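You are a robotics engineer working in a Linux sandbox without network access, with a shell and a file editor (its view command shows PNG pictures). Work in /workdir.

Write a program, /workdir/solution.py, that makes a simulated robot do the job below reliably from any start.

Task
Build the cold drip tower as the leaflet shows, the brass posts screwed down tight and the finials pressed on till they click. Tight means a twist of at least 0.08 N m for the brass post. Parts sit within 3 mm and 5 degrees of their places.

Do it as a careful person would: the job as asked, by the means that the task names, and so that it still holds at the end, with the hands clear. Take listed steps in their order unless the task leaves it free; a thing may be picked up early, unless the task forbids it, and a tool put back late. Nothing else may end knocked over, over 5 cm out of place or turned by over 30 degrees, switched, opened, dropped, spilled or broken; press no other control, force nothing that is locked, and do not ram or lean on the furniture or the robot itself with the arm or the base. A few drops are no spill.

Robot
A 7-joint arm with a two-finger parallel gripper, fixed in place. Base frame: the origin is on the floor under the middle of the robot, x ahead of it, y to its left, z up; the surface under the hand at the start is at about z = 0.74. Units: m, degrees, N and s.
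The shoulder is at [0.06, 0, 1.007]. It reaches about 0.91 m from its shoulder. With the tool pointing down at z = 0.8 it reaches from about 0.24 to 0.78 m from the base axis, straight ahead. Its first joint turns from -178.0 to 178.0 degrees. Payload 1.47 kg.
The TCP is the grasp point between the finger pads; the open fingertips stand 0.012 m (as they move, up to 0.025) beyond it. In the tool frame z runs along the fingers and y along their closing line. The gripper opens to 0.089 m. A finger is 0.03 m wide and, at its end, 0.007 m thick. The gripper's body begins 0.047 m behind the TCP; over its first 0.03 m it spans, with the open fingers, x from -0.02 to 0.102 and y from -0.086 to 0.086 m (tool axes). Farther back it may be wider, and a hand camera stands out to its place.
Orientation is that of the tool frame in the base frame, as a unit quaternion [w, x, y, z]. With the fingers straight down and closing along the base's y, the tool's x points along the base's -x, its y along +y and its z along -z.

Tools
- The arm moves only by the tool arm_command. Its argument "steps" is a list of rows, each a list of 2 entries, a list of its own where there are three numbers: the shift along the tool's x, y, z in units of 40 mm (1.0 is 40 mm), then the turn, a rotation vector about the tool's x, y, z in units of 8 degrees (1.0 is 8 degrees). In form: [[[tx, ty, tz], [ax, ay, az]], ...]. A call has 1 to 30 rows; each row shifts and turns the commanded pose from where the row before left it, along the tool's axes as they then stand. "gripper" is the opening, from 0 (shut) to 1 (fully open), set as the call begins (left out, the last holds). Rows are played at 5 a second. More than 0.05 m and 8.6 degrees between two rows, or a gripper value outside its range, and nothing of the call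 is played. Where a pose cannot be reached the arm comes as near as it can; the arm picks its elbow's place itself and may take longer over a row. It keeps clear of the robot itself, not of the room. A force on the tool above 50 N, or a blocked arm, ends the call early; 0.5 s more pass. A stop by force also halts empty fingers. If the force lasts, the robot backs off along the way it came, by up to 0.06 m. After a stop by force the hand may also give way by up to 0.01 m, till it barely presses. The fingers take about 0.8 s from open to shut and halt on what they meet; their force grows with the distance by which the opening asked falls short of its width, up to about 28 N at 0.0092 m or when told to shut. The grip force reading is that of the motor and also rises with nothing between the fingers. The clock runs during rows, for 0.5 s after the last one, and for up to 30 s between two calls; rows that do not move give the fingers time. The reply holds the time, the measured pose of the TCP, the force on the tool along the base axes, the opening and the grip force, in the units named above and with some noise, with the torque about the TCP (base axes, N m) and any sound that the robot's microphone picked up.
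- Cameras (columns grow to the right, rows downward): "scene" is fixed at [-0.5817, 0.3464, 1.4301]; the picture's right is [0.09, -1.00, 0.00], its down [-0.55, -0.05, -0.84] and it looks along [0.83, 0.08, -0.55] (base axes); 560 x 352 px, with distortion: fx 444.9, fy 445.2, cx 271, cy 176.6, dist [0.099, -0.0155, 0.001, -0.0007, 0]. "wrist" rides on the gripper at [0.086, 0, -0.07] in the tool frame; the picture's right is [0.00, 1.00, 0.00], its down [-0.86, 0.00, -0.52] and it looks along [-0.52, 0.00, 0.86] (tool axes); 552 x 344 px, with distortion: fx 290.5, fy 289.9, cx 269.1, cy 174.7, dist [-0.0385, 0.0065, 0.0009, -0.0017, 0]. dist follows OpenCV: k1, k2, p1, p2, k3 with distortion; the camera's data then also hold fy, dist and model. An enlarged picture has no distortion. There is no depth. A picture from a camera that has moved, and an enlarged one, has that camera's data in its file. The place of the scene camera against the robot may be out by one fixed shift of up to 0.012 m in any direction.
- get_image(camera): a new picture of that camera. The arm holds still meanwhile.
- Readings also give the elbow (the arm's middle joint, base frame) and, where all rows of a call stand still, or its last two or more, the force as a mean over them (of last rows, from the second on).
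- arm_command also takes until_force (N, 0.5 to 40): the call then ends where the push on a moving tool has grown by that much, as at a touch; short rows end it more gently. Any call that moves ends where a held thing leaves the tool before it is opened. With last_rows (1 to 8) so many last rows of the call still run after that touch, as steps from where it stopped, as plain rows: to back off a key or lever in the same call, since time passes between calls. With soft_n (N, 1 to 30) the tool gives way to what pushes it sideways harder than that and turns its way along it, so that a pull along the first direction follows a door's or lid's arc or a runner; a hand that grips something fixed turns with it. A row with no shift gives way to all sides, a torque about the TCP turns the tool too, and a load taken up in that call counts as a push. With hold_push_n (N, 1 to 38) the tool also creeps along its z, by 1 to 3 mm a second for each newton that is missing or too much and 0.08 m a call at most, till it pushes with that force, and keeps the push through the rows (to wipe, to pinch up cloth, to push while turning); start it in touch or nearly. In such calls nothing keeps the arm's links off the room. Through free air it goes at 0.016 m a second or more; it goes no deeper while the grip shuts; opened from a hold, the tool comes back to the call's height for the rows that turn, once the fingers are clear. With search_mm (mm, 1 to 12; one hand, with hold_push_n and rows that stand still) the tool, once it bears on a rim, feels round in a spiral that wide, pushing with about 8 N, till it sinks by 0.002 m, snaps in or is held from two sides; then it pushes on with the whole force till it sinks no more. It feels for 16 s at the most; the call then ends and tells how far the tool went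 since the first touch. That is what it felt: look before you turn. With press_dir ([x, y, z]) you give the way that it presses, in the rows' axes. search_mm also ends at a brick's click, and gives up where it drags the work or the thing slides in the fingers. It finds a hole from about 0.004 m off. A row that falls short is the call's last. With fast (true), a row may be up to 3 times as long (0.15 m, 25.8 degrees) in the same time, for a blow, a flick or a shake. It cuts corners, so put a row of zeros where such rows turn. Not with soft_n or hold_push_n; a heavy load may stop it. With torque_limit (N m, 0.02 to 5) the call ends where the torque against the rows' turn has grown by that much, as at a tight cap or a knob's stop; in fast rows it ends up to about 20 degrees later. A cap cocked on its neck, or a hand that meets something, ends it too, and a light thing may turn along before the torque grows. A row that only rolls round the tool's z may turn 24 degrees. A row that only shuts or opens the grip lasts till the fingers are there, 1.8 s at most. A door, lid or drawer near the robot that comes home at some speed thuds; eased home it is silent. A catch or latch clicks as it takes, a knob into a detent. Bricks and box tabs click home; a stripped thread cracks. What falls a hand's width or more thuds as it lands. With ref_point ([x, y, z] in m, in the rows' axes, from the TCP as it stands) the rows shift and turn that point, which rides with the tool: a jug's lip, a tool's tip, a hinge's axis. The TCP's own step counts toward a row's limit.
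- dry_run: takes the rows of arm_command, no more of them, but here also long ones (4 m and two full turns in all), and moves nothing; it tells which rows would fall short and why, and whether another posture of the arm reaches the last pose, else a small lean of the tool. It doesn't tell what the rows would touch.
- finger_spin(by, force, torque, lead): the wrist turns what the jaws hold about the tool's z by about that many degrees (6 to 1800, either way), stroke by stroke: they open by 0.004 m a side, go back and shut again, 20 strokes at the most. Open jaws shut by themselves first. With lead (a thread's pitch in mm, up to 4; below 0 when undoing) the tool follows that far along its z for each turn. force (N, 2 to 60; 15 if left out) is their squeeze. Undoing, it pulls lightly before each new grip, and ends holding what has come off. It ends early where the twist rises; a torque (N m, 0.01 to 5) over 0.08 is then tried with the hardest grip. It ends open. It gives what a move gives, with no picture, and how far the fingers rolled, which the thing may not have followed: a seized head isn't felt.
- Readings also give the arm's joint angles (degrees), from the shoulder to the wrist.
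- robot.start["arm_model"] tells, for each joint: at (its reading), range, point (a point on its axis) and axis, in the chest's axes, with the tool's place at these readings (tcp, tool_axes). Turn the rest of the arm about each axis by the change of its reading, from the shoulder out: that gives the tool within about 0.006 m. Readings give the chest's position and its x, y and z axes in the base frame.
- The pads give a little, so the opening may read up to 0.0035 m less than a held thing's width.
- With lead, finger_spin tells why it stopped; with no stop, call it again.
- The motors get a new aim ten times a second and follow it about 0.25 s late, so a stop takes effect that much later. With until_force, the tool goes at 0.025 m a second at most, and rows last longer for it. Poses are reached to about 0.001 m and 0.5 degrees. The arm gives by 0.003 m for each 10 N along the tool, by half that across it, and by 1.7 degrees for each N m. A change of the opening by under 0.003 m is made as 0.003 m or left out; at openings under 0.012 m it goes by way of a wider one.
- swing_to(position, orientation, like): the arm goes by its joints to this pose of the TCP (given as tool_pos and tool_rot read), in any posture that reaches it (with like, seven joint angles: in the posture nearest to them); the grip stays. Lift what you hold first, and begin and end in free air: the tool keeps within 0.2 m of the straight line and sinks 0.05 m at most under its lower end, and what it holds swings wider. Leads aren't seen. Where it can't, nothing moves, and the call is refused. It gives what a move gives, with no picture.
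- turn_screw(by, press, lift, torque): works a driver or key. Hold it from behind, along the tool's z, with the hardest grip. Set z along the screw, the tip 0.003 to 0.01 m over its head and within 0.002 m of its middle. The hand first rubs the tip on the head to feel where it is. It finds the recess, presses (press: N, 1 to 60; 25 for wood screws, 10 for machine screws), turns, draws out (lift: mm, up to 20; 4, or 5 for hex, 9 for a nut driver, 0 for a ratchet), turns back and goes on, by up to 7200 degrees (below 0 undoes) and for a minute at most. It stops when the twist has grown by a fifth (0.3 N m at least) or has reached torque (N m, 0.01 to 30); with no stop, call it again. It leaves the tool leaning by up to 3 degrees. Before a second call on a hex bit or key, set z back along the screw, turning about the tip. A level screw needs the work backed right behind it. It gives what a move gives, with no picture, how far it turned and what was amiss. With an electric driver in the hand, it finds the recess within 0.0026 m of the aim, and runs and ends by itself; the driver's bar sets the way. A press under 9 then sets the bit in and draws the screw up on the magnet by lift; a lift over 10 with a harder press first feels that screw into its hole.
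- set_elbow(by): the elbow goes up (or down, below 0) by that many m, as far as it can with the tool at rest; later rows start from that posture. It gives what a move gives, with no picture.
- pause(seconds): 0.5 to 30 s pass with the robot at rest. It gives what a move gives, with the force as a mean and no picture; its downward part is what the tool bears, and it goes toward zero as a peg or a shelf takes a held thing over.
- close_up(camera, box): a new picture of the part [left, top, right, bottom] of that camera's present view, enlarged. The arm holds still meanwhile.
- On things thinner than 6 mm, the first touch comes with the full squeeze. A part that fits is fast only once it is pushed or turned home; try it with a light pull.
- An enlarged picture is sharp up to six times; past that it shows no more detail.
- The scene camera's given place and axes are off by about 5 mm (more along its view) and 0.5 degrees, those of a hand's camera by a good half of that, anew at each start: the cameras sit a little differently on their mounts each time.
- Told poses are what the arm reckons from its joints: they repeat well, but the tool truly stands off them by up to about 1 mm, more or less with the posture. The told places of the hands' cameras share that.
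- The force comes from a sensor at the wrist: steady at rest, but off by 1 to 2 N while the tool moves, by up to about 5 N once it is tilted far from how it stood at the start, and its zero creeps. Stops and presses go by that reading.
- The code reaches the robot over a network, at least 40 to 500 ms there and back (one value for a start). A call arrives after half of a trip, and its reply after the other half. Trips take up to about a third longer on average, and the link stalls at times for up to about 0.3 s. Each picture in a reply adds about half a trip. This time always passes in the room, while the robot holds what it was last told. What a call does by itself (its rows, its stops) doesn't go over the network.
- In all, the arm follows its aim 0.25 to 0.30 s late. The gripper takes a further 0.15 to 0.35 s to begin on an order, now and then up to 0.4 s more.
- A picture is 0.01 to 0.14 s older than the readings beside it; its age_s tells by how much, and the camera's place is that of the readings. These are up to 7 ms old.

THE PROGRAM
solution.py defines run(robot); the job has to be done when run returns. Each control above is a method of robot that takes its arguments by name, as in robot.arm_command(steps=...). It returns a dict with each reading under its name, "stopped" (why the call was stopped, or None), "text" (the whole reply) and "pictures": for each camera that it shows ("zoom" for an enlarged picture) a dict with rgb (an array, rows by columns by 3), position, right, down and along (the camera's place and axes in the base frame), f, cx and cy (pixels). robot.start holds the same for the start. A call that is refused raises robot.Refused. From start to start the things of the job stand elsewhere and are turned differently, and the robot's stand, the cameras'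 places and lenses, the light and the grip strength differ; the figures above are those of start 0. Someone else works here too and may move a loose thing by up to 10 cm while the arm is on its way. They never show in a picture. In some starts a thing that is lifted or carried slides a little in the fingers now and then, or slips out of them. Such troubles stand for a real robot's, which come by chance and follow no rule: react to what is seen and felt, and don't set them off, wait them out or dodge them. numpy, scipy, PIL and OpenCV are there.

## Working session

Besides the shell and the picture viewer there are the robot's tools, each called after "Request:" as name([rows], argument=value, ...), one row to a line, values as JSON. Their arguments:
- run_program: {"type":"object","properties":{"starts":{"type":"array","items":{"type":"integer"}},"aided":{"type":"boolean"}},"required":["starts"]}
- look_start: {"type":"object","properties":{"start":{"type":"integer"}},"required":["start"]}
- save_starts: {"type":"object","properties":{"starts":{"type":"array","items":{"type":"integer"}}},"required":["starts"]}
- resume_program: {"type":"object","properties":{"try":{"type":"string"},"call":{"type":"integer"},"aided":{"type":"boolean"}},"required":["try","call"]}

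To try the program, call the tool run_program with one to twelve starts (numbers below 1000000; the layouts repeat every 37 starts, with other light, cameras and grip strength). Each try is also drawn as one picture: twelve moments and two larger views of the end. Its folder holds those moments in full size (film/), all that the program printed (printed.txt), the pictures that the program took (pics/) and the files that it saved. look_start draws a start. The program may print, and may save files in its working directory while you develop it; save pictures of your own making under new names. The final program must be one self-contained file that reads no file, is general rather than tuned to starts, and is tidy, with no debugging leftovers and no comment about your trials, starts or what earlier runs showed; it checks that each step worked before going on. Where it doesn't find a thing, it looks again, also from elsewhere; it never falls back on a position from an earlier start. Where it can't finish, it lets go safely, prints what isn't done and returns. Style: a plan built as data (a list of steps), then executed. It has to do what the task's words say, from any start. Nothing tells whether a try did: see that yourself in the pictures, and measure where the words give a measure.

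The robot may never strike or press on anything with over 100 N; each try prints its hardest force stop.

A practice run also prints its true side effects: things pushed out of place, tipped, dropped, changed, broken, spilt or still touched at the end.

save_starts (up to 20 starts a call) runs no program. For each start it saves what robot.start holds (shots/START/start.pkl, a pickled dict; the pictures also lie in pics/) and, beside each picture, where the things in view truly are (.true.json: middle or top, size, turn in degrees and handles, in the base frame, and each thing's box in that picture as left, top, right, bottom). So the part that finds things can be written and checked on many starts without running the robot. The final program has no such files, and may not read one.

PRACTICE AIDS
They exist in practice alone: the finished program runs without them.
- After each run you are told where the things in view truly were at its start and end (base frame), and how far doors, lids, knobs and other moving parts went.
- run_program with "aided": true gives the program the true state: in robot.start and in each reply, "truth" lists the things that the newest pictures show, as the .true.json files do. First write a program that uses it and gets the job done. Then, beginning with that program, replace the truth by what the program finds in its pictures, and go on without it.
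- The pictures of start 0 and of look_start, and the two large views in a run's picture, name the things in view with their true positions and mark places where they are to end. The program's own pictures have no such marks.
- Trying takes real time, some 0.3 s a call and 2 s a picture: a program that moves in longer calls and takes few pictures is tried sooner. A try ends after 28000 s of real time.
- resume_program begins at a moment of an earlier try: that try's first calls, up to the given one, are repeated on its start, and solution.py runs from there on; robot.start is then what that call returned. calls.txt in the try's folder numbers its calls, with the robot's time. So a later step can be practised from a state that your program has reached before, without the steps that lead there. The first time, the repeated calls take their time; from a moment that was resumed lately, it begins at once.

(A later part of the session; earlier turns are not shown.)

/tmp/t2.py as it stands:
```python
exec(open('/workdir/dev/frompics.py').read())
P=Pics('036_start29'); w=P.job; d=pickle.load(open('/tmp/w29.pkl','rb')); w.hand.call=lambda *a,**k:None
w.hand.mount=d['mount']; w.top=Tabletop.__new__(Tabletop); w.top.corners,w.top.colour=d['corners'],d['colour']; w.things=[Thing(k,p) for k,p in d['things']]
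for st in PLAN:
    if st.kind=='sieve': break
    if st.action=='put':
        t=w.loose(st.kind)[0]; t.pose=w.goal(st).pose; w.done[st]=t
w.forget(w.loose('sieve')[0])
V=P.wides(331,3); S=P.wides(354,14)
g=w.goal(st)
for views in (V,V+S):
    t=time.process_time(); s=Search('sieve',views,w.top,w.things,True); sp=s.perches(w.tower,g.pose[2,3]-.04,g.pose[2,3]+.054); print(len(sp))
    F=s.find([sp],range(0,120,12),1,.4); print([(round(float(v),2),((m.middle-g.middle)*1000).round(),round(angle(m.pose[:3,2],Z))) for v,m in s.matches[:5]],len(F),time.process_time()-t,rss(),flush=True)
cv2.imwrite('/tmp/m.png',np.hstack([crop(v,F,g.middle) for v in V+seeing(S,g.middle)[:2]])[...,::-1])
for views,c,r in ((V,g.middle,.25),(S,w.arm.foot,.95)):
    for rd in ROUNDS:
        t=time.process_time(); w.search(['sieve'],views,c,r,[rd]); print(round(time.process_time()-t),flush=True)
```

```bash
cd /workdir && ls runs/049_start182 | head; cat runs/049_start182/printed.txt; grep -n -i "click" runs/049_start182/calls.txt | head -20; tail -70 runs/049_start182/calls.txt | cut -c1-220
```

```text
calls.txt
film
film.png
pics
printed.txt
solution.py
Trying to put the sieve: the fingers didn't close on the sieve as meant.
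Trying to press the finial at corner 1: the finial isn't seen in its place.
The finial at corner 1 may not be home: it bears the hardest push without a click.
The tower is built.
602 1540.7 s arm_command
603 1545.0 s arm_command
604 1546.3 s arm_command
605 1548.4 s arm_command
606 1550.7 s arm_command
607 1559.0 s arm_command
608 1560.3 s arm_command
609 1560.5 s close_up
610 1561.0 s close_up
611 1563.6 s arm_command
612 1567.3 s arm_command
613 1568.6 s arm_command
614 1570.9 s arm_command
615 1573.4 s arm_command
616 1573.6 s close_up
617 1578.0 s arm_command
618 1579.9 s arm_command
619 1581.6 s arm_command
620 1581.8 s close_up
621 1583.5 s arm_command
622 1584.8 s arm_command
623 1588.9 s arm_command
624 1590.2 s arm_command
625 1592.3 s arm_command
626 1594.6 s arm_command
627 1606.3 s arm_command
628 1607.7 s arm_command
629 1607.8 s close_up
630 1608.4 s close_up
631 1610.8 s arm_command
632 1610.9 s close_up
633 1611.5 s close_up
634 1613.5 s arm_command
635 1616.0 s arm_command
636 1617.9 s arm_command
637 1620.4 s arm_command
638 1620.6 s close_up
639 1625.8 s arm_command
640 1626.8 s set_elbow
641 1629.0 s arm_command
642 1630.8 s arm_command
643 1631.0 s close_up
644 1632.6 s arm_command
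645 1636.7 s arm_command
646 1638.8 s arm_command
647 1641.1 s arm_command
648 1646.3 s set_elbow
649 1653.1 s arm_command
650 1655.2 s arm_command
651 1656.5 s arm_command
652 1656.7 s close_up
653 1657.3 s close_up
654 1659.9 s arm_command
655 1661.2 s arm_command
656 1663.3 s arm_command
657 1664.7 s arm_command
658 1666.0 s arm_command
659 1668.2 s arm_command
660 1670.8 s arm_command
661 1670.9 s close_up
662 1675.8 s arm_command
663 1677.9 s arm_command
664 1679.2 s arm_command
665 1679.4 s close_up
666 1683.9 s arm_command
667 1685.2 s arm_command
668 1685.4 s close_up
669 1689.9 s arm_command
670 1691.2 s arm_command
671 1691.4 s close_up
```

```bash
cd /workdir && wc -l src/*.py && cat src/g_build.py
```

```text
   329 src/a_shapes.py
   239 src/b_vision.py
   285 src/c_search.py
   232 src/d_motion.py
   260 src/e_holds.py
   318 src/f_job.py
   394 src/g_build.py
    14 src/h_run.py
  2071 total


class Job(Workplace):
    """The actions of the plan, and what to do when one of them goes wrong."""

    def goal(self, step):
        corner = np.eye(4) if step.corner is None else CORNERS[step.corner]
        return Thing(step.kind, self.base.pose @ corner @ shift(step.height * MM * Z))

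    def part(self, step):
        """The part that an earlier step has put where this one works."""
        return next(part for put, part in self.done.items() if (put.kind, put.corner) == (step.kind, step.corner))

    def in_place(self, thing, step):
        goal = self.goal(step)
        off = (thing.pose[:3, 3] - goal.pose[:3, 3]) / MM
        turned = min(angle(thing.pose[:3, 0], twin[:3, 0]) for twin in twins(goal)) if goal.shape.period else 0
        return (norm(off[:2]) < 3 and -3.5 < off[2] < step.proud + 3
                and max(turned, angle(thing.pose[:3, 2], Z)) < 4 + step.proud)

    # ---- close looks

    def sighting(self, step, views, others):
        """The part as the views show it at or over its place, or None."""
        part = self.goal(step)
        rises = np.outer(np.arange(-2, step.depth + 6), MM * Z)
        values = agreement(part, views, others, rises, 0.0015) - 3 * norm(rises)
        part.pose = shift(rises[values.argmax()]) @ part.pose
        fit([part], views, freedom((0.7, 0.7, 2), (1.5, 1.5, 1.5)), others)
        value = agreement(part, views, others)[0]
        log('   sighting', step.kind, round(value, 2), (part.pose[:3, 3] - self.goal(step).pose[:3, 3]) * 1000, round(angle(part.pose[:3, 2], Z), 1))  #DEV
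        return part if value > (FAINT if self.in_place(part, step) else 0.55) else None

    def check_part(self, step, part):
        """Withdraws and makes sure that the part has stayed in its place; in doubt, by looks from all round."""
        self.withdraw()
        close_view, others = partial(self.hand.view, [part]), self.besides(part)
        views = [close_view()]
        seen = self.sighting(step, views, others)
        show(f'check', views[0], [seen or part], self)  #DEV
        if seen and not self.in_place(seen, step):
            seen = self.sighting(step, self.views_round(part.middle, (50, 35, 20), close_view), others)
        if not (seen and self.in_place(seen, step)):
            raise self.surprise(part.middle, f"the {step.kind} isn't seen in its place")
        part.pose[:3, 3] = seen.pose[:3, 3]

    def seat(self, step):
        """The part's place, corrected by a close look at as much of the tower as the held part doesn't hide."""
        goal, tower = self.goal(step), self.tower
        under = [thing for thing in tower if thing.kind == step.onto and norm((thing.middle - goal.middle)[:2]) < 0.02]
        for thing in under:
            goal.pose[:2, 3] = (goal.pose[:2, 3] + thing.pose[:2, 3]) / 2
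        view = self.hand.view([goal], 0.045)
        seen = [copy(thing) for thing in tower]
        others = self.besides(*tower)
        fit(seen, [view], freedom((0.6, 0.6, 0.4), (0, 0, 0.4)), others)
        values = [agreement(thing, [view], others + seen, fewest=0.12)[0] for thing in seen]
        goal.pose[:2] = (seen[0].pose @ inverse(tower[0].pose) @ goal.pose)[:2]
        log('   seat', np.sort(values)[:-4:-1], (goal.middle - self.goal(step).middle) * 1000)  #DEV
        show('seat', view, seen, self, others + seen)  #DEV
        shown = sum(view.shows(contour(thing, view.eye, others + seen)[0]).sum() for thing in seen)
        if shown > 60 and max(values) < FAINT:
            raise self.surprise(self.base.middle, "the tower isn't seen where it was")
        return goal

    def measure_hold(self):
        """Brings the hold up to date, if the part is seen clearly in the fingers."""
        tool, (hold, first) = self.hand.tool, self.taken
        part = Thing(self.held.kind, tool @ inverse(hold.pose))
        view = self.hand.view([part], 0.02)
        downs = -np.linspace(tool[2, :3], first[2, :3], 1 + int(angle(tool[2, :3], first[2, :3]) / 20))
        seen, value = slid(part, view, tool @ hold.pinch, unit(downs * (X + Z)) @ tool[:3, :3].T)
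        log('   in hand', round(value, 2), (seen.middle - part.middle) * 1000, Rotation.from_matrix(tool[:3, :3].T @ seen.pose[:3, :3] @ part.pose[:3, :3].T @ tool[:3, :3]).as_rotvec(degrees=True).round(1))  #DEV
        self.held = part; show('hand', view, [seen], self, [])  #DEV
        if value > FAINT:
            self.hold = replace(hold, pose=inverse(seen.pose) @ tool)
        self.check_grip()

    def release_pose(self, target):
        """The tool's pose, turned least from the present one, that has the held part as the target is."""
        poses = twins(target)
        if not target.shape.period:
            lean = Rotation.align_vectors(target.pose[:3, 2], self.held.pose[:3, 2])[0].as_matrix()
            poses[:, :3, :3] = lean @ self.held.pose[:3, :3]
        return min(poses @ self.hold.pose, key=lambda tool: norm(rotation_vector(self.hand.tool, tool)))

    # ---- taking and leaving

    def close_in(self, tool):
        hover = tool @ shift(-BACK_OFF * Z)
        self.slide(hover)
        self.refuge = hover
        if self.feel(tool, TOUCH, 0.005) > 0.003:
            raise self.surprise(tool[:3, 3], "the fingers met something on their way")
        self.slide(tool)

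    def pick(self, way):
        thing, hold, hand = way.source, way.hold, self.hand
        hover, views = way.grasp @ shift(-BACK_OFF * Z), []
        flat = angle((hover @ hand.camera)[:3, 3] - thing.middle, Z) > 55
        self.travel(shift(0.09 * flat * Z) @ hover, hold.wide)
        if flat:
            views.append(hand.view([thing], 0.02))
            self.slide(hover)
        views.append(hand.view([thing], 0.02))
        enough = FAINT if self.faults else SEEN
        found = self.confirm(thing, views) and agreement(thing, views[-1:], self.besides(thing))[0] > enough
        show(f'pick', views[-1], [thing], self)  #DEV
        if not found:
            self.forget(thing)
            raise self.surprise(thing.middle, f"the {thing.kind} isn't seen where it was")
        tools = twins(thing) @ hold.pose
        grasp = min(tools, key=lambda tool: norm(rotation_vector(way.grasp, tool)))
        if np.isinf(Planner(self.arm, self.things).costs(grasp[None], hold, thing)[0]):
            raise Trouble(f"the {thing.kind} needs another hold")
        self.close_in(grasp)
        hand.grip(0)
        log('   gripped', round(hand.opening, 4), hold.width, hand.reading['force'])  #DEV
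        if not -0.005 < hand.opening - hold.width < 0.002:
            hand.grip(hold.wide)
            raise self.surprise(thing.middle, f"the fingers didn't close on the {thing.kind} as meant")
        self.forget(thing)
        self.held, self.hold, self.refuge = Thing(thing.kind, hand.tool @ inverse(hold.pose)), hold, None
        self.taken, self.faults, self.pushes = (hold, hand.tool), 0, []
        self.move([[hand.tool, shift(0.025 * Z) @ hand.tool]], stride=0.006)

    def let_go(self, pose):
        """Opens the fingers; the part is then taken to rest in that pose."""
        part, self.held = Thing(self.held.kind, pose), None
        self.things.append(part)
        self.hand.grip(self.hold.wide)
        self.refuge = self.hand.tool @ shift(-BACK_OFF * Z)
        return part

    def park(self, target, release):
        self.travel(shift(0.03 * Z) @ release)
        self.measure_hold()
        release = self.release_pose(target)
        self.slide(shift(0.02 * Z) @ release)
        if self.feel(shift(-0.008 * Z) @ release, TOUCH) > 0.014:
            self.bumps.append(target.middle)
            raise self.surprise(target.middle, "something lies where the part was to rest")
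        self.let_go(target.pose)
        self.withdraw()

    def set_aside(self):
        """Lays what is held on a free part of the table: at rest if the hold allows it, else as it is held."""
        planner, held = Planner(self.arm, self.things), self.held
        places = planner.parkings(held.kind, self.top, self.bumps)
        lowest = np.r_[held.middle[:2], held.skin[:, 2].min()]
        as_held = [Thing(held.kind, shift(np.r_[place.middle[:2], TABLE + rise] - lowest) @ held.pose)
                   for place in places[:1] + places[-1:] for rise in (0, 0.005)]
        way = planner.transfer([None], [self.hold], places) or planner.transfer([None], [self.hold], as_held)
        if not way:
            raise Trouble(f"there is no room to lay the {held.kind} down")
        self.park(way.target, way.release)

    def way_to(self, goal, without=None):
        """How the held part, or else a loose one of the goal's kind, can go toward the goal; or None."""
        parts = [part for part in self.loose(goal.kind) if part is not without and not self.held]
        parts = [part for part in parts if norm(part.middle - goal.middle) < 0.06][:1] or parts
        planner = Planner(self.arm, self.besides(parts[0] if len(parts) == 1 else self.held, without))
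        parkings = planner.parkings(goal.kind, self.top, self.bumps)
        if self.held:
            return planner.way([None], [self.hold], goal, parkings)
        return planner.way(parts, holds(goal.kind), goal, parkings)

    def push_clear(self, part, push):
        """Gets a part into the open with the shut fingertips: a round one is pushed, a yoke is drawn under them."""
        hand, start, end = self.hand, push.tool, shift(push.offset) @ push.tool
        self.pushes.append(push.offset)
        self.travel(start @ shift(-BACK_OFF * Z))
        self.close_in(start)
        if part.shape.period:
            self.move([[hand.tool, end]], stride=0.003, hold_push_n=TOUCH, press_dir=hand.down.tolist())
            log('   drawn', (hand.tool[:3, 3] - end[:3, 3]) * 1000, hand.reading['force'])  #DEV
            start, end = shift(0.015 * Z) @ [start, end]
            self.slide(end)
        else:
            self.feel(end, TOUCH, 0.005)
        log('   pushed clear', part.kind, push.offset * 1000, 'short', (end[:3, 3] - hand.tool[:3, 3]) * 1000, 'tilt', round(angle(push.tool[:3, 2], -Z)))  #DEV
        self.forget(part)
        self.doubt = part.middle + hand.tool[:3, 3] - start[:3, 3]
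        self.slide(start, 0.01)

    def lay_aside(self, planner, part):
        """Moves a loose part to a roomy place; returns whether there was a way to."""
        if way := planner.transfer([part], holds(part.kind), planner.parkings(part.kind, self.top, self.bumps)):
            self.pick(way)
            self.park(way.target, way.release)
        return bool(way)

    def make_room(self, goal):
        """Lays aside what is held, or a neighbour that is in the hand's way; or pushes the part clear."""
        if self.held:
            return self.set_aside()
        planner, parts = Planner(self.arm, self.things), self.loose(goal.kind)
        apart = {thing: min(thing.distance(part.skin).min() for part in [*parts, goal])
                 for kind in GRIPS for thing in self.loose(kind) if thing not in parts[:1]}
        neighbours = sorted((thing for thing in apart if apart[thing] < 0.09), key=apart.get)
        for near in self.hand.in_touch(neighbours):
            if self.way_to(goal, without=near) and self.lay_aside(planner, near):
                return
        if not Planner(self.arm, self.besides(*parts)).transfer([None], holds(goal.kind), [goal]):
            raise self.surprise(goal.middle, f"there is no room for the hand where the {goal.kind} goes")
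        for part in self.hand.in_touch(parts):
            if np.ptp(part.skin[:, 2]) < 0.08 and (push := planner.push(part, self.top, self.pushes)):
                return self.push_clear(part, push)
        for near in neighbours:
            if self.lay_aside(planner, near):
                return

    def insert(self, step, release):
        hand, over = self.hand, shift((step.depth + 5) * MM * Z)
        self.travel(shift(0.022 * Z) @ over @ release)
        for _ in range(2):
            self.measure_hold()
            goal, planned = self.seat(step), release
            release = self.release_pose(goal)
            self.slide(over @ release, 0.01)
            if norm(release[:3, 3] - planned[:3, 3]) < 0.003:
                break
        self.refuge, beyond = hand.tool, shift(-0.008 * Z) @ release
        proud = self.feel(beyond, TOUCH, 0.003) / MM - 8
        log('   touch', round(proud, 1), (hand.tool[:3, 3] - release[:3, 3]) * 1000, hand.reading['force'], hand.reading['stopped'])  #DEV
        if missed := proud > step.depth - 3 > step.proud:
            hand.call("arm_command", steps=[hand.STILL] * 5, hold_push_n=8, search_mm=4, press_dir=hand.down.tolist())
            self.check_grip()
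            proud = (hand.tool[2, 3] - release[2, 3]) / MM
            log('   searched', round(proud, 1), (hand.tool[:3, 3] - release[:3, 3]) * 1000, hand.reading['force'], hand.reading['stopped'])  #DEV
        for force in (12, 20):
            if step.proud + 1.5 < proud < step.depth - 3:
                beyond = shift((release[2, 3] - 0.01 - hand.tool[2, 3]) * Z) @ hand.tool
                proud = self.feel(beyond, force, 0.003) / MM - 10
                log('   pushed', round(proud, 1), (hand.tool[:3, 3] - release[:3, 3]) * 1000, hand.reading['force'], hand.reading['stopped'])  #DEV
        if not -6 < proud < step.depth - 3:
            raise Trouble(f"the {step.kind} didn't go home")
        if step.corner is None and not missed:
            self.slide(shift(proud * MM * Z) @ release)
            log('   centred', (hand.tool[:3, 3] - release[:3, 3]) * 1000, hand.reading['force'])  #DEV
        return self.let_go(shift(np.clip(proud, 0, step.proud) * MM * Z) @ goal.pose)

    def reach(self, part, choice):
        """Hovers over a part of the tower; returns the tool's pose for the best of those holds."""
        if not (way := Planner(self.arm, self.things).transfer([None], choice, [part])):
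            raise self.surprise(part.middle, f"there is no room for the hand at the {part.kind}")
        self.travel(way.release @ shift(-BACK_OFF * Z), way.hold.wide)
        return way.release

    # ---- the actions of the plan

    def put(self, step):
        if self.held and (self.faults > 1 or self.held.kind != step.kind):
            self.set_aside()
        for part in self.loose(step.kind):
            if self.in_place(part, step):
                return part
        for _ in range(3):
            if not (self.held or self.loose(step.kind)):
                raise self.surprise(self.base.middle, f"no {step.kind} is found")
            goal = self.goal(step)
            if not (way := self.way_to(goal)):
                self.make_room(goal)
                raise Trouble(f"there was no room to take the {step.kind} to its place")
            log('  way', round(way.cost, 2), 'to goal' if way.target is goal else 'to parking', 'tilts', [t is not None and round(angle(t[:3, 2], -Z)) for t in (way.grasp, way.release)], way.hold.width)  #DEV
            if not self.held:
                self.pick(way)
            if way.target is goal:
                part = self.insert(step, way.release)
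                self.check_part(step, part)
                return part
            self.park(way.target, way.release)
        raise Trouble(f"the {step.kind} can't be turned the right way up")

    def screw(self, step):
        post, hold, hand = self.part(step), Hold.of(GRIPS[step.kind][0]), self.hand
        tool = self.reach(post, [hold])
        tool[:2, 3] = self.seat(step).middle[:2]
        self.close_in(tool)
        for _ in range(3):
            reply = hand.call("finger_spin", by=1800, lead=1.25, torque=TIGHT, force=20)
            hand.asked = None
            log('   spin', reply['stopped'], (hand.tool[:3, 3] - tool[:3, 3]) * 1000, reply.get('fingers rolled'))  #DEV
            if tight := "rose to the torque" in reply["text"]:
                break
        hand.grip(hold.wide)
        self.refuge = hand.tool @ shift(-BACK_OFF * Z)
        if not tight:
            raise self.surprise(post.middle, "the post doesn't get tight")
        self.check_part(step, post)
        return post

    def press(self, step):
        finial, hand = self.part(step), self.hand
        tool = self.reach(finial, [Hold.of(OVER_FINIAL, lean) for lean in (0, -15, 15)])
        self.close_in(tool)
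        if self.feel(shift(-0.016 * Z) @ tool, TOUCH, 0.002) < 0.002:
            raise self.surprise(finial.middle, "the fingertips didn't meet the finial")
        log('   on finial', round((hand.tool[2, 3] - fingertip(0) - self.goal(step).pose[2, 3] - finial.shape.height) * 1000, 1))  #DEV
        steady = {"steps": [hand.STILL] * 8, "press_dir": hand.down.tolist()}
        further = {"steps": [[(0.025 * hand.down).tolist(), [0, 0, 0]]] * 2 + [hand.STILL] * 3}
        for push in ({**steady, "hold_push_n": 24}, {**steady, "hold_push_n": 38}, further):
            reply = hand.call("arm_command", **push)
            log('   pressed', round((hand.tool[2, 3] - fingertip(0) - self.goal(step).pose[2, 3] - finial.shape.height) * 1000, 1), hand.reading['force'])  #DEV
            if norm(reply["force"]) < 12:
                raise self.surprise(finial.middle, "the fingertips slid off the finial")
            if "snap" in reply["text"]:
                break
        else:
            if not self.faults:
                raise self.surprise(finial.middle, "no click was heard")
            print(f"The finial at corner {step.corner + 1} may not be home: it bears the hardest push without a click.")
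        self.check_part(step, finial)
        return finial

    # ---- carrying out the plan

    def look_on_tower(self, step):
        """Adds the step's part if it is seen at its place, or caught askew near it."""
        goal = self.goal(step)
        views = self.views_round(goal.middle + 0.01 * Z, (50, 35, 20), self.wide_view)
        search = Search(step.kind, views, self.top, self.besides(self.held, *self.tower), fallen=True)
        heights, tilts = goal.pose[2, 3] + np.array([-40, step.depth + 20]) * MM, [0, *leaning_tilts(step.kind)]
        parts = search.perched(self.tower, heights, self.hand.in_touch(tilts)), self.sighting(step, views, self.things)
        values = {part: agreement(part, views, self.things)[0] + 0.1 * self.in_place(part, step) for part in parts
                  if part and not any(overlap(part, thing) for thing in self.loose(step.kind))}
        self.things += sorted(values, key=values.get)[-1:]
        log(' perched', step.kind, np.array(list(values.values())), [(round(float(v), 2), ((m.middle - goal.middle) * 1000).round(), round(angle(m.pose[:3, 2], Z))) for v, m in search.matches[:3]])  #DEV
        dump(f'perch{self.hand.calls}', views, self, step=tuple(step))  #DEV

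    def look_again(self, step):
        """Looks round the place in doubt and, if the step's part isn't found there, on the tower and all the table."""
        centre, self.doubt, goal = self.doubt, None, self.goal(step)
        self.shunned = [Thing("headroom", goal.pose @ shift((goal.shape.height + (step.depth - 120) * MM) * Z))]
        if at_tower := norm(centre - self.base.middle) < 0.15:
            centre[2] = (TABLE + goal.middle[2]) / 2
        views = self.views_round(centre, (40, 22, 0) if at_tower else (22, 0, -22), self.wide_view)
        self.check_things(views)
        for thing in self.things[:]:
            if at_tower and thing.kind == step.kind and norm(thing.middle - self.goal(step).middle) < 0.04:
                self.forget(thing)
        self.search(KINDS, views, centre, NEARBY, STRICT_ROUNDS)
        if at_tower and self.lacking(step.kind):
            self.look_on_tower(step)
        if self.faults < 3:
            self.search(KINDS, views, centre, NEARBY, ROUNDS[1:])
        dump(f'again{self.hand.calls}', views, self, centre=centre)  #DEV
        if self.lacking(step.kind):
            views = self.survey()
            self.check_things(views)
            self.search(KINDS, views, self.arm.foot, WHOLE_TABLE, ROUNDS)
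            dump(f'again{self.hand.calls}', views, self, centre=self.arm.foot)  #DEV

    def inspect(self):
        """Looks at the finished tower; a part that has left its place counts as not put."""
        views = self.views_round(self.base.middle + 0.16 * Z, (50, 35, 20), lambda: self.hand.view(self.tower))
        dump('final', views, self)  #DEV
        self.check_things(views)

    def carry_out(self, plan):
        attempts = Counter()
        while step := next((step for step in plan if step not in self.done), None):
            attempts[step] += 1
            if attempts[step] > ATTEMPTS:
                return
            log('STEP', describe(step), 't', self.hand.reading['t'], 'real', round(time.time() - _T0), 'calls', self.hand.calls)  #DEV
            try:
                self.withdraw()
                if self.doubt is not None:
                    self.look_again(step)
                self.shunned = []
                if all(earlier in self.done for earlier in plan[:plan.index(step)]):
                    self.done[step] = part = getattr(self, step.action)(step)
                    part.pose[2, 3] = min(part.pose[2, 3], self.goal(step).pose[2, 3] + step.proud * MM)
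                if len(self.done) == len(plan):
                    self.inspect()
            except Trouble as trouble:
                print(f"Trying to {describe(step)}: {trouble}.")
                log('TROUBLE', trouble)  #DEV
                self.faults += 1
                if self.faults > 1 and self.doubt is None:
                    self.doubt = self.base.middle
            save(self)  #DEV

    def stand_clear(self):
        """Lets go of what is held, on the table or else on what is below, and takes the hand away."""
        with suppress(Trouble):
            if self.held:
                self.set_aside()
        with suppress(Trouble):
            if self.held:
                self.feel(shift((TABLE - self.hand.tool[2, 3]) * Z) @ self.hand.tool, TOUCH)
                self.let_go(self.held.pose)
            self.withdraw()
```

View /workdir/runs/049_start182/film.png

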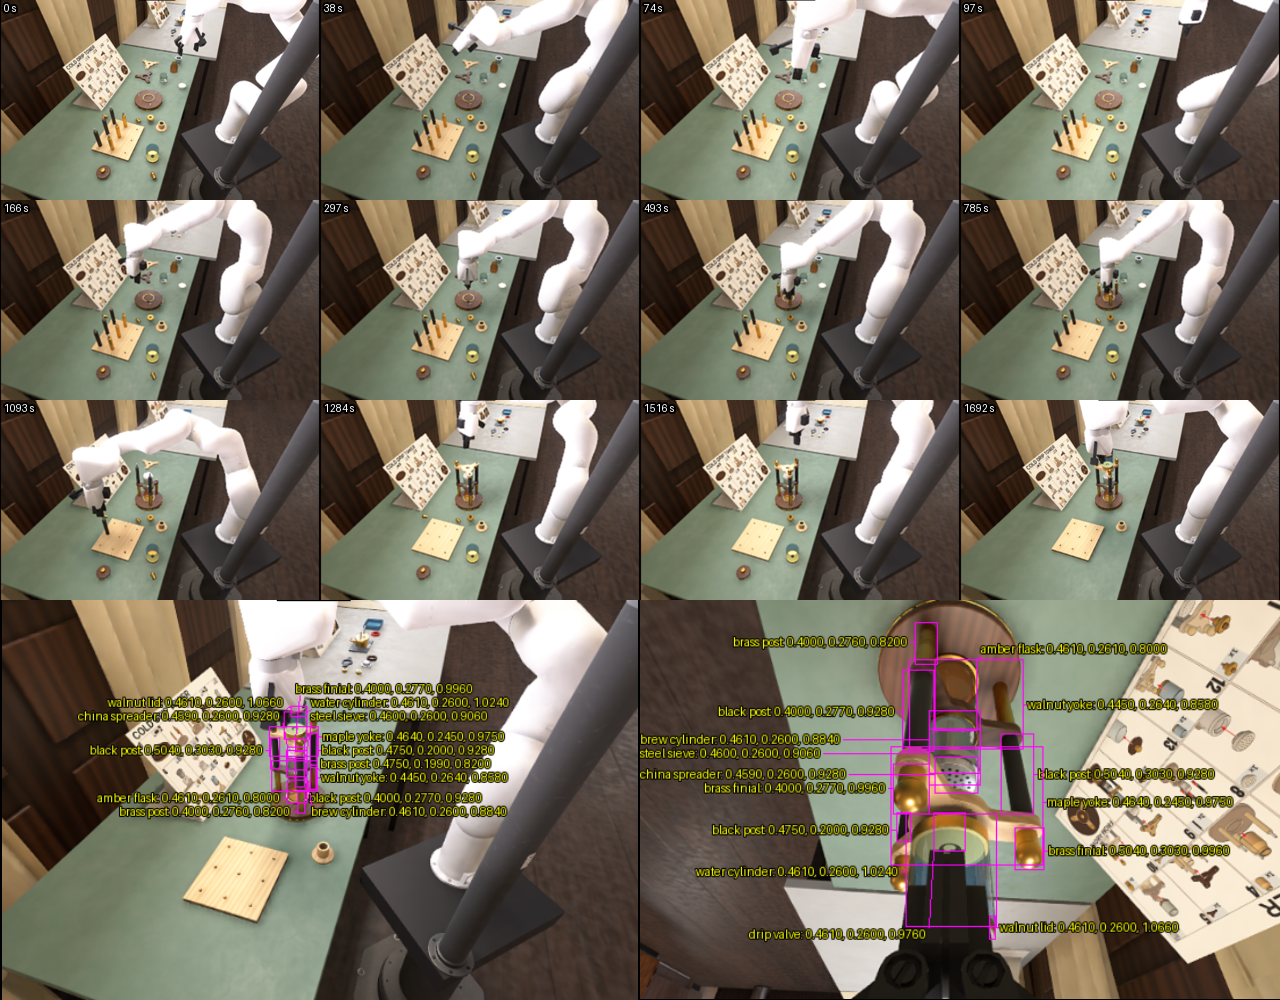

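```bash
cd /workdir && cat src/f_job.py src/h_run.py; ls runs/049_start182/pics | tail -90 | tr '\n' ' '
```

```text
# ---------------------------------------------------------------- the plan

# Lengths in mm: the height of the part's foot in the finished tower, how far it slides over or into the part
# that it goes onto, and how far it may still stand proud after the step.
Step = namedtuple("Step", "action kind corner height onto depth proud", defaults=[0])
PLAN = [
    *(step for corner in range(3) for step in (Step("put", "brass post", corner, 24, "base", 13, 8),
                                               Step("screw", "brass post", corner, 24, "base", 13))),
    Step("put", "flask", None, 24, "base", 6),
    Step("put", "walnut yoke", None, 112, "brass post", 23),
    Step("put", "brew cylinder", None, 109, "walnut yoke", 15),
    Step("put", "sieve", None, 144, "brew cylinder", 34),
    Step("put", "spreader", None, 179, "sieve", 8),
    *(Step("put", "black post", corner, 124, "brass post", 11) for corner in range(3)),
    Step("put", "maple yoke", None, 229, "black post", 23),
    *(step for corner in range(3) for step in (Step("put", "finial", corner, 241, "black post", 11, 5),
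                                               Step("press", "finial", corner, 241, "black post", 11))),
    Step("put", "valve", None, 211, "maple yoke", 30),
    Step("put", "water cylinder", None, 250, "valve", 10),
    Step("put", "lid", None, 311, "water cylinder", 7),
]
ATTEMPTS = 10
TIGHT = 0.12
TOUCH = 5

# Rings of views round the robot: radius, azimuths, slant, distance.
SURVEY = [(0.64, np.linspace(-66, 106, 8), -10, 0.43), (0.25, np.linspace(95, -55, 6), 22, 0.5)]
NEARBY, WHOLE_TABLE = 0.25, 0.95
# Views of the base that show how the camera sits on its mount: azimuth, slant, distance, shift to the side.
CALIBRATION = [(145, 50, 0.3, 0.05), (-145, 8, 0.28, -0.05), (-120, 31, 0.25, 0.07), (-60, 31, 0.35, -0.12),
               (0, 31, 0.25, -0.05), (60, 31, 0.35, 0.12), (120, 31, 0.25, 0)]
# Rounds of a search: the least agreement; whether things are taken to stand as usual, to lie, or to lean;
# the leeway in their colour.
ROUNDS = [(0.7, 0, 0), (0.7, 0, 1.5), (0.55, 0, 0), (0.55, 1, 0), (0.47, 1, 0), (0.55, 2, 0), (0.45, 0, 0)]
STRICT_ROUNDS = [(0.7, 0, 0), (0.7, 1, 0)]


def describe(step):
    return f"{step.action} the {step.kind}" + ("" if step.corner is None else f" at corner {step.corner + 1}")


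class Blocked(Trouble):
    """The hand can't get there; nothing has moved."""


class Workplace:
    """What stands where and what the hand holds; moves and looks that keep this up to date."""

    def __init__(self, robot):
        self.hand = Hand(robot)
        self.arm = self.hand.arm
        self.things, self.done, self.pushes, self.bumps, self.shunned = [], {}, [], [], []
        self.faults, self.survey_offsets = 0, cycle((0, -12, -6))
        self.top = self.held = self.hold = self.taken = self.doubt = self.refuge = None

    @property
    def base(self):
        for thing in self.things:
            if thing.kind == "base":
                return thing
        raise Trouble("the base isn't found")

    @property
    def tower(self):
        return [self.base, *dict.fromkeys(self.done.values())]

    def loose(self, kind):
        return [thing for thing in self.things if thing.kind == kind and thing not in self.done.values()]

    def lacking(self, kind):
        return KINDS[kind].count - sum(thing.kind == kind for thing in [*self.things, self.held] if thing)

    def besides(self, *things):
        return [thing for thing in [*self.things, self.held] if thing and thing not in things]

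    def forget(self, thing):
        self.things.remove(thing)
        self.done = {step: part for step, part in self.done.items() if part is not thing}

    def bearing(self, point):
        return azimuth_of(point - self.arm.foot)

    def surprise(self, point, words):
        """The trouble to raise when things near the point need a new look."""
        self.doubt = np.r_[point[:2], TABLE]
        return Trouble(words)

    # ---- moving

    def check_grip(self):
        """Follows the held part with the tool. One that has slipped is gone, or caught again where it is thinner."""
        part, hand = self.held, self.hand
        if not part:
            return
        part.pose = hand.tool @ inverse(self.hold.pose)
        if hand.opening < self.hold.width - 0.006:
            hand.call("pause", seconds=1)
            log('   LOST', part.kind, part.middle, 'foot', round(part.skin[:, 2].min() - TABLE, 3), 'inset', round(self.top.inset(part.middle), 3), 'from tower', round(norm((part.middle - self.base.middle)[:2]), 3), 'opening', hand.opening)  #DEV
            if hand.opening < 0.004:
                self.held = None
                raise self.surprise(part.middle, f"the {part.kind} slipped out of the fingers")
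            self.hold = self.hold.sunk(part.shape, unit(hand.down * (X + Z)), hand.opening + 0.001)
            self.taken, part.pose = (self.hold, hand.tool), hand.tool @ inverse(self.hold.pose)
            raise Trouble(f"the {part.kind} slid through the fingers")

    def move(self, legs, **options):
        stopped = self.hand.follow(legs, **options)["stopped"]
        self.check_grip()
        if stopped:
            raise self.surprise(self.hand.tool[:3, 3], f"the arm was stopped ({stopped})")

    def slide(self, goal, stride=0.02):
        """Goes straight to the goal and makes sure that it is there."""
        for enough in (0.0005, 0.0008, 0.002, 0.003):
            miss = max(norm(self.hand.tool[:3, 3] - goal[:3, 3]), 0.001 * norm(rotation_vector(self.hand.tool, goal)))
            if miss < enough:
                return
            if enough > 0.001:
                log('   slide miss', round(miss, 4), self.hand.joints)  #DEV
                self.hand.raise_elbow()
            self.move([[self.hand.tool, goal]], stride=stride)
        raise Trouble("the arm fell short")

    def feel(self, goal, force, stride=0.004):
        """Goes toward the goal till it meets that force; returns how far short of it the tool has stayed."""
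        way = unit(goal[:3, 3] - self.hand.tool[:3, 3])
        self.hand.follow([[self.hand.tool, goal]], stride, until_force=force)
        self.check_grip()
        return (goal[:3, 3] - self.hand.tool[:3, 3]) @ way

    def withdraw(self):
        """Goes back the way it came, if the hand is among things."""
        if self.refuge is not None:
            refuge, self.refuge = self.refuge, None
            self.move([[self.hand.tool, refuge]], stride=0.012)

    def hazard(self, legs):
        """How much could go wrong if the held part fell on the way: from high up, near the edge, onto the tower."""
        tools = np.array([pose for leg in legs for pose in paced(leg, 0.01)])
        places = (tools @ inverse(self.hold.pose))[:, :3, 3]
        over = norm((places - self.base.middle)[:, :2]) < 0.11
        return ((places[:, 2] - TABLE + 0.02) * (1 + 8 * np.exp(-self.top.inset(places) / 0.05) + 2 * over)).sum()

    def carrying_route(self, goal):
        """The least hazardous way for the held part: direct, or low to some place beside the tower first."""
        start, arm = self.hand.tool, self.arm
        load = carry(inverse(self.hold.pose), self.held.shape.skin)
        balls = np.vstack([hand_balls(self.hand.opening), np.pad(load, ((0, 0), (0, 1)))])
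        floor = 0.09 if any(map(self.lacking, KINDS)) else 0.025
        routes = [route(arm, start, self.hand.joints, goal, balls, self.things, floor)]
        for azimuth in range(0, 360, 45) if goal[2, 3] > start[2, 3] + 0.08 else ():
            spot = self.base.middle + 0.18 * turn(Z, azimuth)[:3, 0]
            via = shift(spot - carry(goal, load).mean(0) + 0.04 * Z) @ goal
            if first := route(arm, start, self.hand.joints, via, balls, self.things, floor):
                via = first[1][-1]
                second = route(arm, via, arm.solve(via[None])[0][0], goal, balls, self.things, floor)
                routes.append(second and first[:2] + second)
        return min(filter(None, routes), key=self.hazard, default=None)

    def travel(self, goal, opening=0.0):
        """Goes to the goal over all that stands in the way; an empty hand takes that opening."""
        self.withdraw()
        hand, obstacles = self.hand, self.things + self.shunned
        balls = hand_balls(hand.opening if self.held else opening)
        column = np.array([shift(rise * Z) @ goal for rise in (0, 0.03, 0.06)])
        if gaps(self.arm, column, balls, obstacles)[2].min() < 0:
            raise Blocked("there is no room for the hand")
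        legs = self.carrying_route(goal) if self.held else route(
            self.arm, hand.tool, hand.joints, goal, np.vstack([balls, hand_balls(hand.opening)]), obstacles,
            0.16 if self.loose("leaflet") else 0.27)
        if legs is None:
            raise Blocked("there is no free way for the hand")
        if self.held: log('   carry', len(legs), round(self.hazard(legs), 2))  #DEV
        hand.raise_elbow()
        self.move(legs[:-1], stride=0.03 if self.held else 0.045)
        hand.raise_elbow()
        if not self.held:
            hand.grip(opening)
        self.move([[hand.tool, goal]], stride=0.03)

    # ---- looking

    def wide_view(self):
        view = self.hand.wide_view()
        return view.without([self.held]) if self.held else view

    def views_from(self, choices, take):
        """A view from the first free pose of each choice."""
        views = []
        for poses in choices:
            for pose in poses:
                try:
                    self.travel(pose)
                except Blocked:
                    continue
                views.append(take())
                break
        return views

    def survey(self):
        """Views of the whole table, from other places than the last time."""
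        offset = next(self.survey_offsets)
        return self.views_from(
            ([self.hand.looking(self.arm.foot + radius * turn(Z, azimuth)[:3, 0], azimuth, slant, distance + more)
              for more in (0, 0.06, 0.12)]
             for radius, azimuths, slant, distance in SURVEY for azimuth in azimuths + offset), self.wide_view)

    def views_round(self, point, slants, take):
        return self.views_from(
            ([self.hand.looking(point, self.bearing(point) + share * azimuth, slant, distance) @ shift(-0.04 * X)
              for share, slant, distance in product((1, 1.4, 0.5), slants, (0.32, 0.4, 0.48))]
             for azimuth in (-110, 0, 110)), take)

    def calibrate(self, enough):
        """Finds the camera's true place on the hand, and with it the base's studs."""
        base, hand = self.base, self.hand
        views = self.views_from(
            ([hand.looking(base.middle, self.bearing(base.middle) + azimuth, slant * share, distance) @ shift(side * Y)
              for share in (1, 0.6)] for azimuth, slant, distance, side in CALIBRATION),
            lambda: hand.view([base], 0.02))
        best = best_calibration(base, views)
        log('calibrated', len(views), round(best.value, 3), best.mount[:3, 3] * 1000, rotation_vector(np.eye(4), best.mount))  #DEV
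        dump('cal', views, self)  #DEV
        if len(views) < 3 or best.value < enough:
            raise Trouble("the base isn't seen clearly")
        base.pose, hand.mount = best.base.pose, best.mount

    def search(self, kinds, views, centre, radius, rounds):
        """Adds the lacking things that the views show."""
        for (least, oddness, leeway), kind in product(rounds, kinds):
            if self.lacking(kind) and (kind in GRIPS or not oddness):
                tilts = [USUAL_TILTS.get(kind, [0]), SHAPES[kind].stable_tilts, leaning_tilts(kind)][oddness]
                search = Search(kind, views, self.top, self.things, oddness > 0, leeway)
                patches = search.patches(centre, radius, (-0.024, -0.012, 0, 0.01) if oddness == 2 else (0,))
                self.things += search.find(self.hand.in_touch(patches), tilts, self.lacking(kind), least)
                log(' search', kind, least, oddness, leeway, self.lacking(kind), [round(float(v), 2) for v, _ in search.matches[:6]])  #DEV

    def find_base(self):
        """Surveys the table till the base is seen clearly; returns the survey's views, with the camera's true place."""
        for enough, leeway in ((0.9, 0), (0.85, 1), (0.7, 0.5)):
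            views = self.survey()
            self.top, self.things = Tabletop(views), []
            self.search(["base", "leaflet"], views, self.arm.foot, WHOLE_TABLE, [(0.3, 0, leeway)])
            try:
                self.calibrate(enough)
            except Trouble as trouble:
                print(f"Looking again: {trouble}.")
                continue
            for view in views:
                view.pose = view.told @ self.hand.mount
            return views
        raise Trouble("the base isn't found")

    def begin(self):
        """Finds all things; if one isn't seen clearly, it starts anew with more views."""
        views = self.find_base()
        for leaflet in self.loose("leaflet"):
            if Search("leaflet", views, self.top, [self.base]).match(leaflet) < 0.6:
                self.forget(leaflet)
        self.search(KINDS, views, self.arm.foot, WHOLE_TABLE, ROUNDS[:3])
        if lacking := [kind for kind in KINDS if self.lacking(kind)]:
            print(f"Looking again for: {', '.join(lacking)}.")
            views += self.survey()
            self.things = [self.base]
            self.search(KINDS, views, self.arm.foot, WHOLE_TABLE, ROUNDS)
        dump('survey', views, self)  #DEV

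    def confirm(self, thing, views):
        """Whether the views show a loose thing about where it was; its pose is brought up to date."""
        trial, others = copy(thing), self.besides(thing)
        realign(trial, views, others, 0.008)
        value = settle(trial, views, others, 3, 0.3)
        log('   confirm', thing.kind, round(value, 2), (trial.middle - thing.middle) * 1000)  #DEV
        if value > FAINT:
            realign(trial, views, others, 0.002)
            thing.pose = trial.pose
        return value > FAINT

    def follow_tower(self, views):
        """Brings the place of the base, and of all that is built on it, up to date if it has clearly changed."""
        tower, others, base = self.tower, self.besides(*self.tower), copy(self.base)

        def moved(pose):
            return [Thing(thing.kind, pose @ inverse(tower[0].pose) @ thing.pose) for thing in tower]

        def likeness(pose):
            parts = moved(pose)
            return np.mean([agreement(part, views, parts + others)[0] for part in parts[:4]])

        for span in (0.012, 0.004):
            realign(base, views, others + tower[1:], span)
        if agreement(base, views, others + tower[1:])[0] < 0.6:
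            search = Search("base", views, self.top, others)
            found = search.find(search.patches(base.middle, 0.15), [0], 1, FAINT)
            base = found[0] if found else base
        place = shift(base.middle - tower[0].middle) @ tower[0].pose
        trial = moved(max((place @ turn(Z, yaw) for yaw in range(-60, 60, 2)), key=likeness))
        fit(trial, views, LEVEL, others)
        log('   tower', round(likeness(tower[0].pose), 2), round(likeness(trial[0].pose), 2), (trial[0].middle - self.base.middle) * 1000, rotation_vector(self.base.pose, trial[0].pose))  #DEV
        if likeness(trial[0].pose) > max(SEEN, likeness(tower[0].pose) + 0.05):
            for thing, seen in zip(tower, trial):
                thing.pose = seen.pose

    def check_things(self, views):
        """Forgets the things that the views should show and don't."""
        if in_sight(self.base, views, []) > 1.5:
            self.follow_tower(views)
        for thing in self.besides(self.held, self.base):
            if in_sight(thing, views, self.besides(thing)) > 1.2:
                if thing in self.done.values():
                    there = agreement(thing, views, self.things, slack=0.002)[0] > GONE
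                    log('   built', thing.kind, agreement(thing, views, self.things, slack=0.002))  #DEV
                else:
                    there = self.confirm(thing, views)
                if not there:
                    self.forget(thing)


def run(robot):
    job = Job(robot)
    try:
        job.begin()
        save(job)  #DEV
        job.carry_out(PLAN)
    except Trouble as trouble:
        print(f"Can't begin: {trouble}.")
    job.stand_clear()
    left = [describe(step) for step in PLAN if step not in job.done]
    print(f"Not done: {'; '.join(left)}." if left else "The tower is built.")
    log('END', left[:1], 'real', round(time.time() - _T0), 'cpu', round(time.process_time()), 'rss', resource.getrusage(resource.RUSAGE_SELF).ru_maxrss // 1024)  #DEV
553_zoom.json 553_zoom.png 554_zoom.json 554_zoom.png 558_zoom.json 558_zoom.png 559_zoom.json 559_zoom.png 560_zoom.json 560_zoom.png 561_zoom.json 561_zoom.png 562_zoom.json 562_zoom.png 565_zoom.json 565_zoom.png 566_zoom.json 566_zoom.png 567_zoom.json 567_zoom.png 568_zoom.json 568_zoom.png 569_zoom.json 569_zoom.png 572_zoom.json 572_zoom.png 573_zoom.json 573_zoom.png 574_zoom.json 574_zoom.png 575_zoom.json 575_zoom.png 576_zoom.json 576_zoom.png 587_zoom.json 587_zoom.png 591_zoom.json 591_zoom.png 602_zoom.json 602_zoom.png 603_zoom.json 603_zoom.png 609_zoom.json 609_zoom.png 621_zoom.json 621_zoom.png 625_zoom.json 625_zoom.png 633_zoom.json 633_zoom.png 634_zoom.json 634_zoom.png 639_zoom.json 639_zoom.png 648_zoom.json 648_zoom.png 652_zoom.json 652_zoom.png 661_zoom.json 661_zoom.png 662_zoom.json 662_zoom.png 668_zoom.json 668_zoom.png 672_zoom.json 672_zoom.png 682_zoom.json 682_zoom.png 683_zoom.json 683_zoom.png 685_zoom.json 685_zoom.png 686_zoom.json 686_zoom.png 691_zoom.json 691_zoom.png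 696_zoom.json 696_zoom.png 705_zoom.json 705_zoom.png 706_zoom.json 706_zoom.png 714_zoom.json 714_zoom.png 718_zoom.json 718_zoom.png 721_zoom.json 721_zoom.png 725_zoom.json 725_zoom.png 
```

```bash
cd /workdir && cat dev/res.sh; cat dev/none.py; cat dev/frompics.py; cat dev/state.py; cat dev/t2.py; cat build.sh
```

```text
#!/bin/bash
# res.sh RUN CALL
cat > /tmp/res.py <<F

def run(robot):
    job = restore(robot, '/workdir/runs/$1/s/$2.pkl')
    job.carry_out(PLAN)
    job.stand_clear()
    print('left', [describe(step) for step in PLAN if step not in job.done])
F
/workdir/build.sh /tmp/res.py

import sys; sys.argv=sys.argv[:1]
exec(open('/workdir/dev/t2.py').read())
import json,glob
class Pics:
    def __init__(s,run):
        s.dir=f'/workdir/runs/{run}/pics/'; s.job=Job(FakeRobot(0)); s.nums=sorted(int(os.path.basename(f).split('_')[0]) for f in glob.glob(s.dir+'*_zoom.png'))
    def pic(s,n):
        return dict(json.load(open(s.dir+f'{n:03d}_zoom.json')),rgb=cv2.imread(s.dir+f'{n:03d}_zoom.png')[...,::-1].copy())
    def view(s,n,opening=0,wide=False):
        p=s.pic(n)
        if wide: i=s.nums.index(n); p=stitched(p,[s.pic(k) for k in s.nums[i+1:i+5]])
        return View(p,camera_pose(p)@inverse(s.job.hand.camera),opening,s.job.hand.mount)
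    def wides(s,first,count):
        i=s.nums.index(first); return [s.view(n,0,True) for n in s.nums[i:i+5*count:5]]
    def begin(s):
        w=s.job; queue=[s.wides(s.nums[0],14),[s.view(n) for n in s.nums[70:77]]]
        w.views_from=lambda *a: queue.pop(0); w.hand.call=lambda *a,**k: None
        w.begin(); return w
exec(open('/workdir/dev/t2.py').read())
def state(path):
    d=pickle.load(open(path,'rb'))
    class R:
        start=d['start']
        class Refused(Exception): pass
    job=Job(R()); job.top=Tabletop.__new__(Tabletop); job.top.corners,job.top.colour=d['corners'],d['colour']
    job.things=[Thing(k,p) for k,p in d['things']]
    job.done={Step(*s):job.things[i] for s,i in d['done']}
    job.hand.in_touch=lambda x:x
    return job
def advance(job,until,show=False):
    for s in PLAN:
        if s.kind==until: return s
        if s in job.done: continue
        if s.action!='put': job.done[s]=job.part(s); continue
        t=job.loose(s.kind)[0]; t.pose=job.goal(s).pose; job.done[s]=t
import sys,pickle,time,os,resource
os.environ['OPENBLAS_NUM_THREADS']='1'
sys.path.insert(0,'/workdir')
from mont import mont
for f in sorted(x[:-3] for x in os.listdir('/workdir/src') if x.endswith('.py')): exec(compile(open(f'/workdir/src/{f}.py').read(),f,'exec'))
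np.set_printoptions(precision=4, suppress=True, linewidth=200)
NAMES={'amber flask':'flask','steel sieve':'sieve','china spreader':'spreader','drip valve':'valve','walnut lid':'lid','brass finial':'finial','valve holder':'cup','peg board':'rack'}
def mkview(v,M=np.eye(4)):
    T=v['told']
    return View(dict(rgb=cv2.imdecode(v['png'],1),f=v['f'],cx=v['centre'][0],cy=v['centre'][1],position=T[:3,3],right=T[:3,0],down=T[:3,1],along=T[:3,2]),v['tool'],v['opening'],M)
def load(n,M=np.eye(4)):
    d=pickle.load(open(f'/workdir/runs/012_start{n}/data.pkl','rb'))
    return [mkview(v,M) for v in d['views']],[mkview(v,M) for v in d['cal']],list(d['truth'].values())
def draw(view,things,blockers=None,col=(255,0,255),k=1):
    m=cv2.resize(np.uint8(view.rgb),None,fx=k,fy=k,interpolation=cv2.INTER_CUBIC)
    o=cv2.resize(np.uint8(view.open),None,fx=k,fy=k)==0; m[o]=m[o]//2+np.uint8([0,0,60])
    for t in things:
        P,W=contour(t,view.eye,things if blockers is None else blockers)
        for u in (view.project(P)+.5)*k-.5:
            if np.abs(u).max()<5000: cv2.circle(m,tuple(np.int32(u*16)),8,col,-1,cv2.LINE_AA,4)
    return m
def rss(): return resource.getrusage(resource.RUSAGE_SELF).ru_maxrss//1024
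STARTS=[38,2,41,42,45,9,14]
def world(n):
    c=pickle.load(open(f'/workdir/runs/012_start{n}/cal.pkl','rb'))
    V,C,T=load(n,c['M'])
    return V,C,T,[Thing(k,p) for k,p in c['things']]
def crop(view,things,centre,half=0.06,size=300,**k):
    m=draw(view,things,**k); u=view.project(np.array([centre]))[0]; r=int(half/view.pixel_size(np.array(centre)))
    m=cv2.getRectSubPix(m,(2*r,2*r),tuple(map(float,u)))
    return cv2.resize(m,(size,size),interpolation=cv2.INTER_CUBIC)
def seeing(V,p): return [v for v in V if (0<v.project(np.array([p]))[0]).all() and (v.project(np.array([p]))[0]<v.rgb.shape[1::-1]).all()]
class FakeRobot:
    class Refused(Exception): pass
    def __init__(s,n): s.start=pickle.load(open(f'/workdir/shots/{n}/start.pkl','rb'))
def fakeview(h,tool,opening=0):
    c=tool@h.camera; L=h.lens
    return View(dict(rgb=np.zeros_like(L['rgb']),f=L['f'],cx=L['cx'],cy=L['cy'],position=c[:3,3],right=c[:3,0],down=c[:3,1],along=c[:3,2]),tool,opening,np.eye(4))

def log(*a): print(*a)
def dump(*a,**k): pass
def unpack(d):
    v=View.__new__(View); v.rgb=cv2.imdecode(d['png'],1); v.f,v.centre,v.told,v.pose=d['f'],d['centre'],d['told'],d['pose']; v.fields={}
    v.open=np.unpackbits(d['open'])[:v.rgb.shape[0]*v.rgb.shape[1]].reshape(v.rgb.shape[:2])>0
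    return v
def dumped(path):
    d=pickle.load(open(path if path.startswith('/') else '/workdir/runs/'+path,'rb'))
    return [unpack(v) for v in d['views']],[Thing(k,p) for k,p in d['things']],d
def offline(path,n=0):
    V,K,d=dumped(path); r=FakeRobot(n); r.start={**r.start,**d['start']}; w=globals().get('Job',Workplace)(r); w.top=Tabletop(V); w.things=K; w.hand.mount=d['mount']
    return w,V,d
def show(*a,**k): pass
def save(*a,**k): pass
#!/bin/bash
# usage: build.sh [dev files...]   (no args: final)
cd /workdir
if [ $# -eq 0 ]; then cat src/*.py | grep -v '#DEV' > solution.py; else cat src/*.py dev/hooks.py "$@" > solution.py; fi
python3 -m py_compile solution.py && wc -l solution.py
```

```bash
cd /workdir && ls runs/049_start182/pics/*.png | xargs -n1 basename | sed 's/_zoom.png//' | awk '$1>480' | tr '\n' ' '; cat mont.py; cat runs/049_start182/pics/553_zoom.json
```

```text
481 486 494 495 501 507 515 516 521 532 536 537 538 539 540 543 544 545 546 547 550 551 552 553 554 558 559 560 561 562 565 566 567 568 569 572 573 574 575 576 587 591 602 603 609 621 625 633 634 639 648 652 661 662 668 672 682 683 685 686 691 696 705 706 714 718 721 725 import sys
from PIL import Image
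def mont(files, out, cols=3, scale=1.0):
    ims=[Image.open(f).convert('RGB') if isinstance(f,str) else Image.fromarray(f) for f in files]
    if scale!=1: ims=[m.resize((int(m.width*scale),int(m.height*scale)),Image.LANCZOS) for m in ims]
    w=max(m.width for m in ims); h=max(m.height for m in ims)
    rows=(len(ims)+cols-1)//cols
    W=Image.new('RGB',(w*cols,h*rows))
    for i,m in enumerate(ims): W.paste(m,((i%cols)*w,(i//cols)*h))
    W.save(out)
if __name__=='__main__':
    mont(sys.argv[4:], sys.argv[1], int(sys.argv[2]), float(sys.argv[3]))
{"position": [0.3683, 0.4002, 1.1195], "right": [0.5828, 0.8126, 0.004], "down": [0.6222, -0.4495, 0.6409], "along": [0.5226, -0.371, -0.7676], "f": 521.4, "cx": 19.9, "cy": 332.6, "age_s": 0.126}
```

```bash
cd /workdir && python3 mont.py /tmp/m.png 4 0.6 $(for n in 507 515 516 521 532 536 543 550 587 591 609 621; do echo runs/049_start182/pics/${n}_zoom.png; done)
```

```text
(no output)
```

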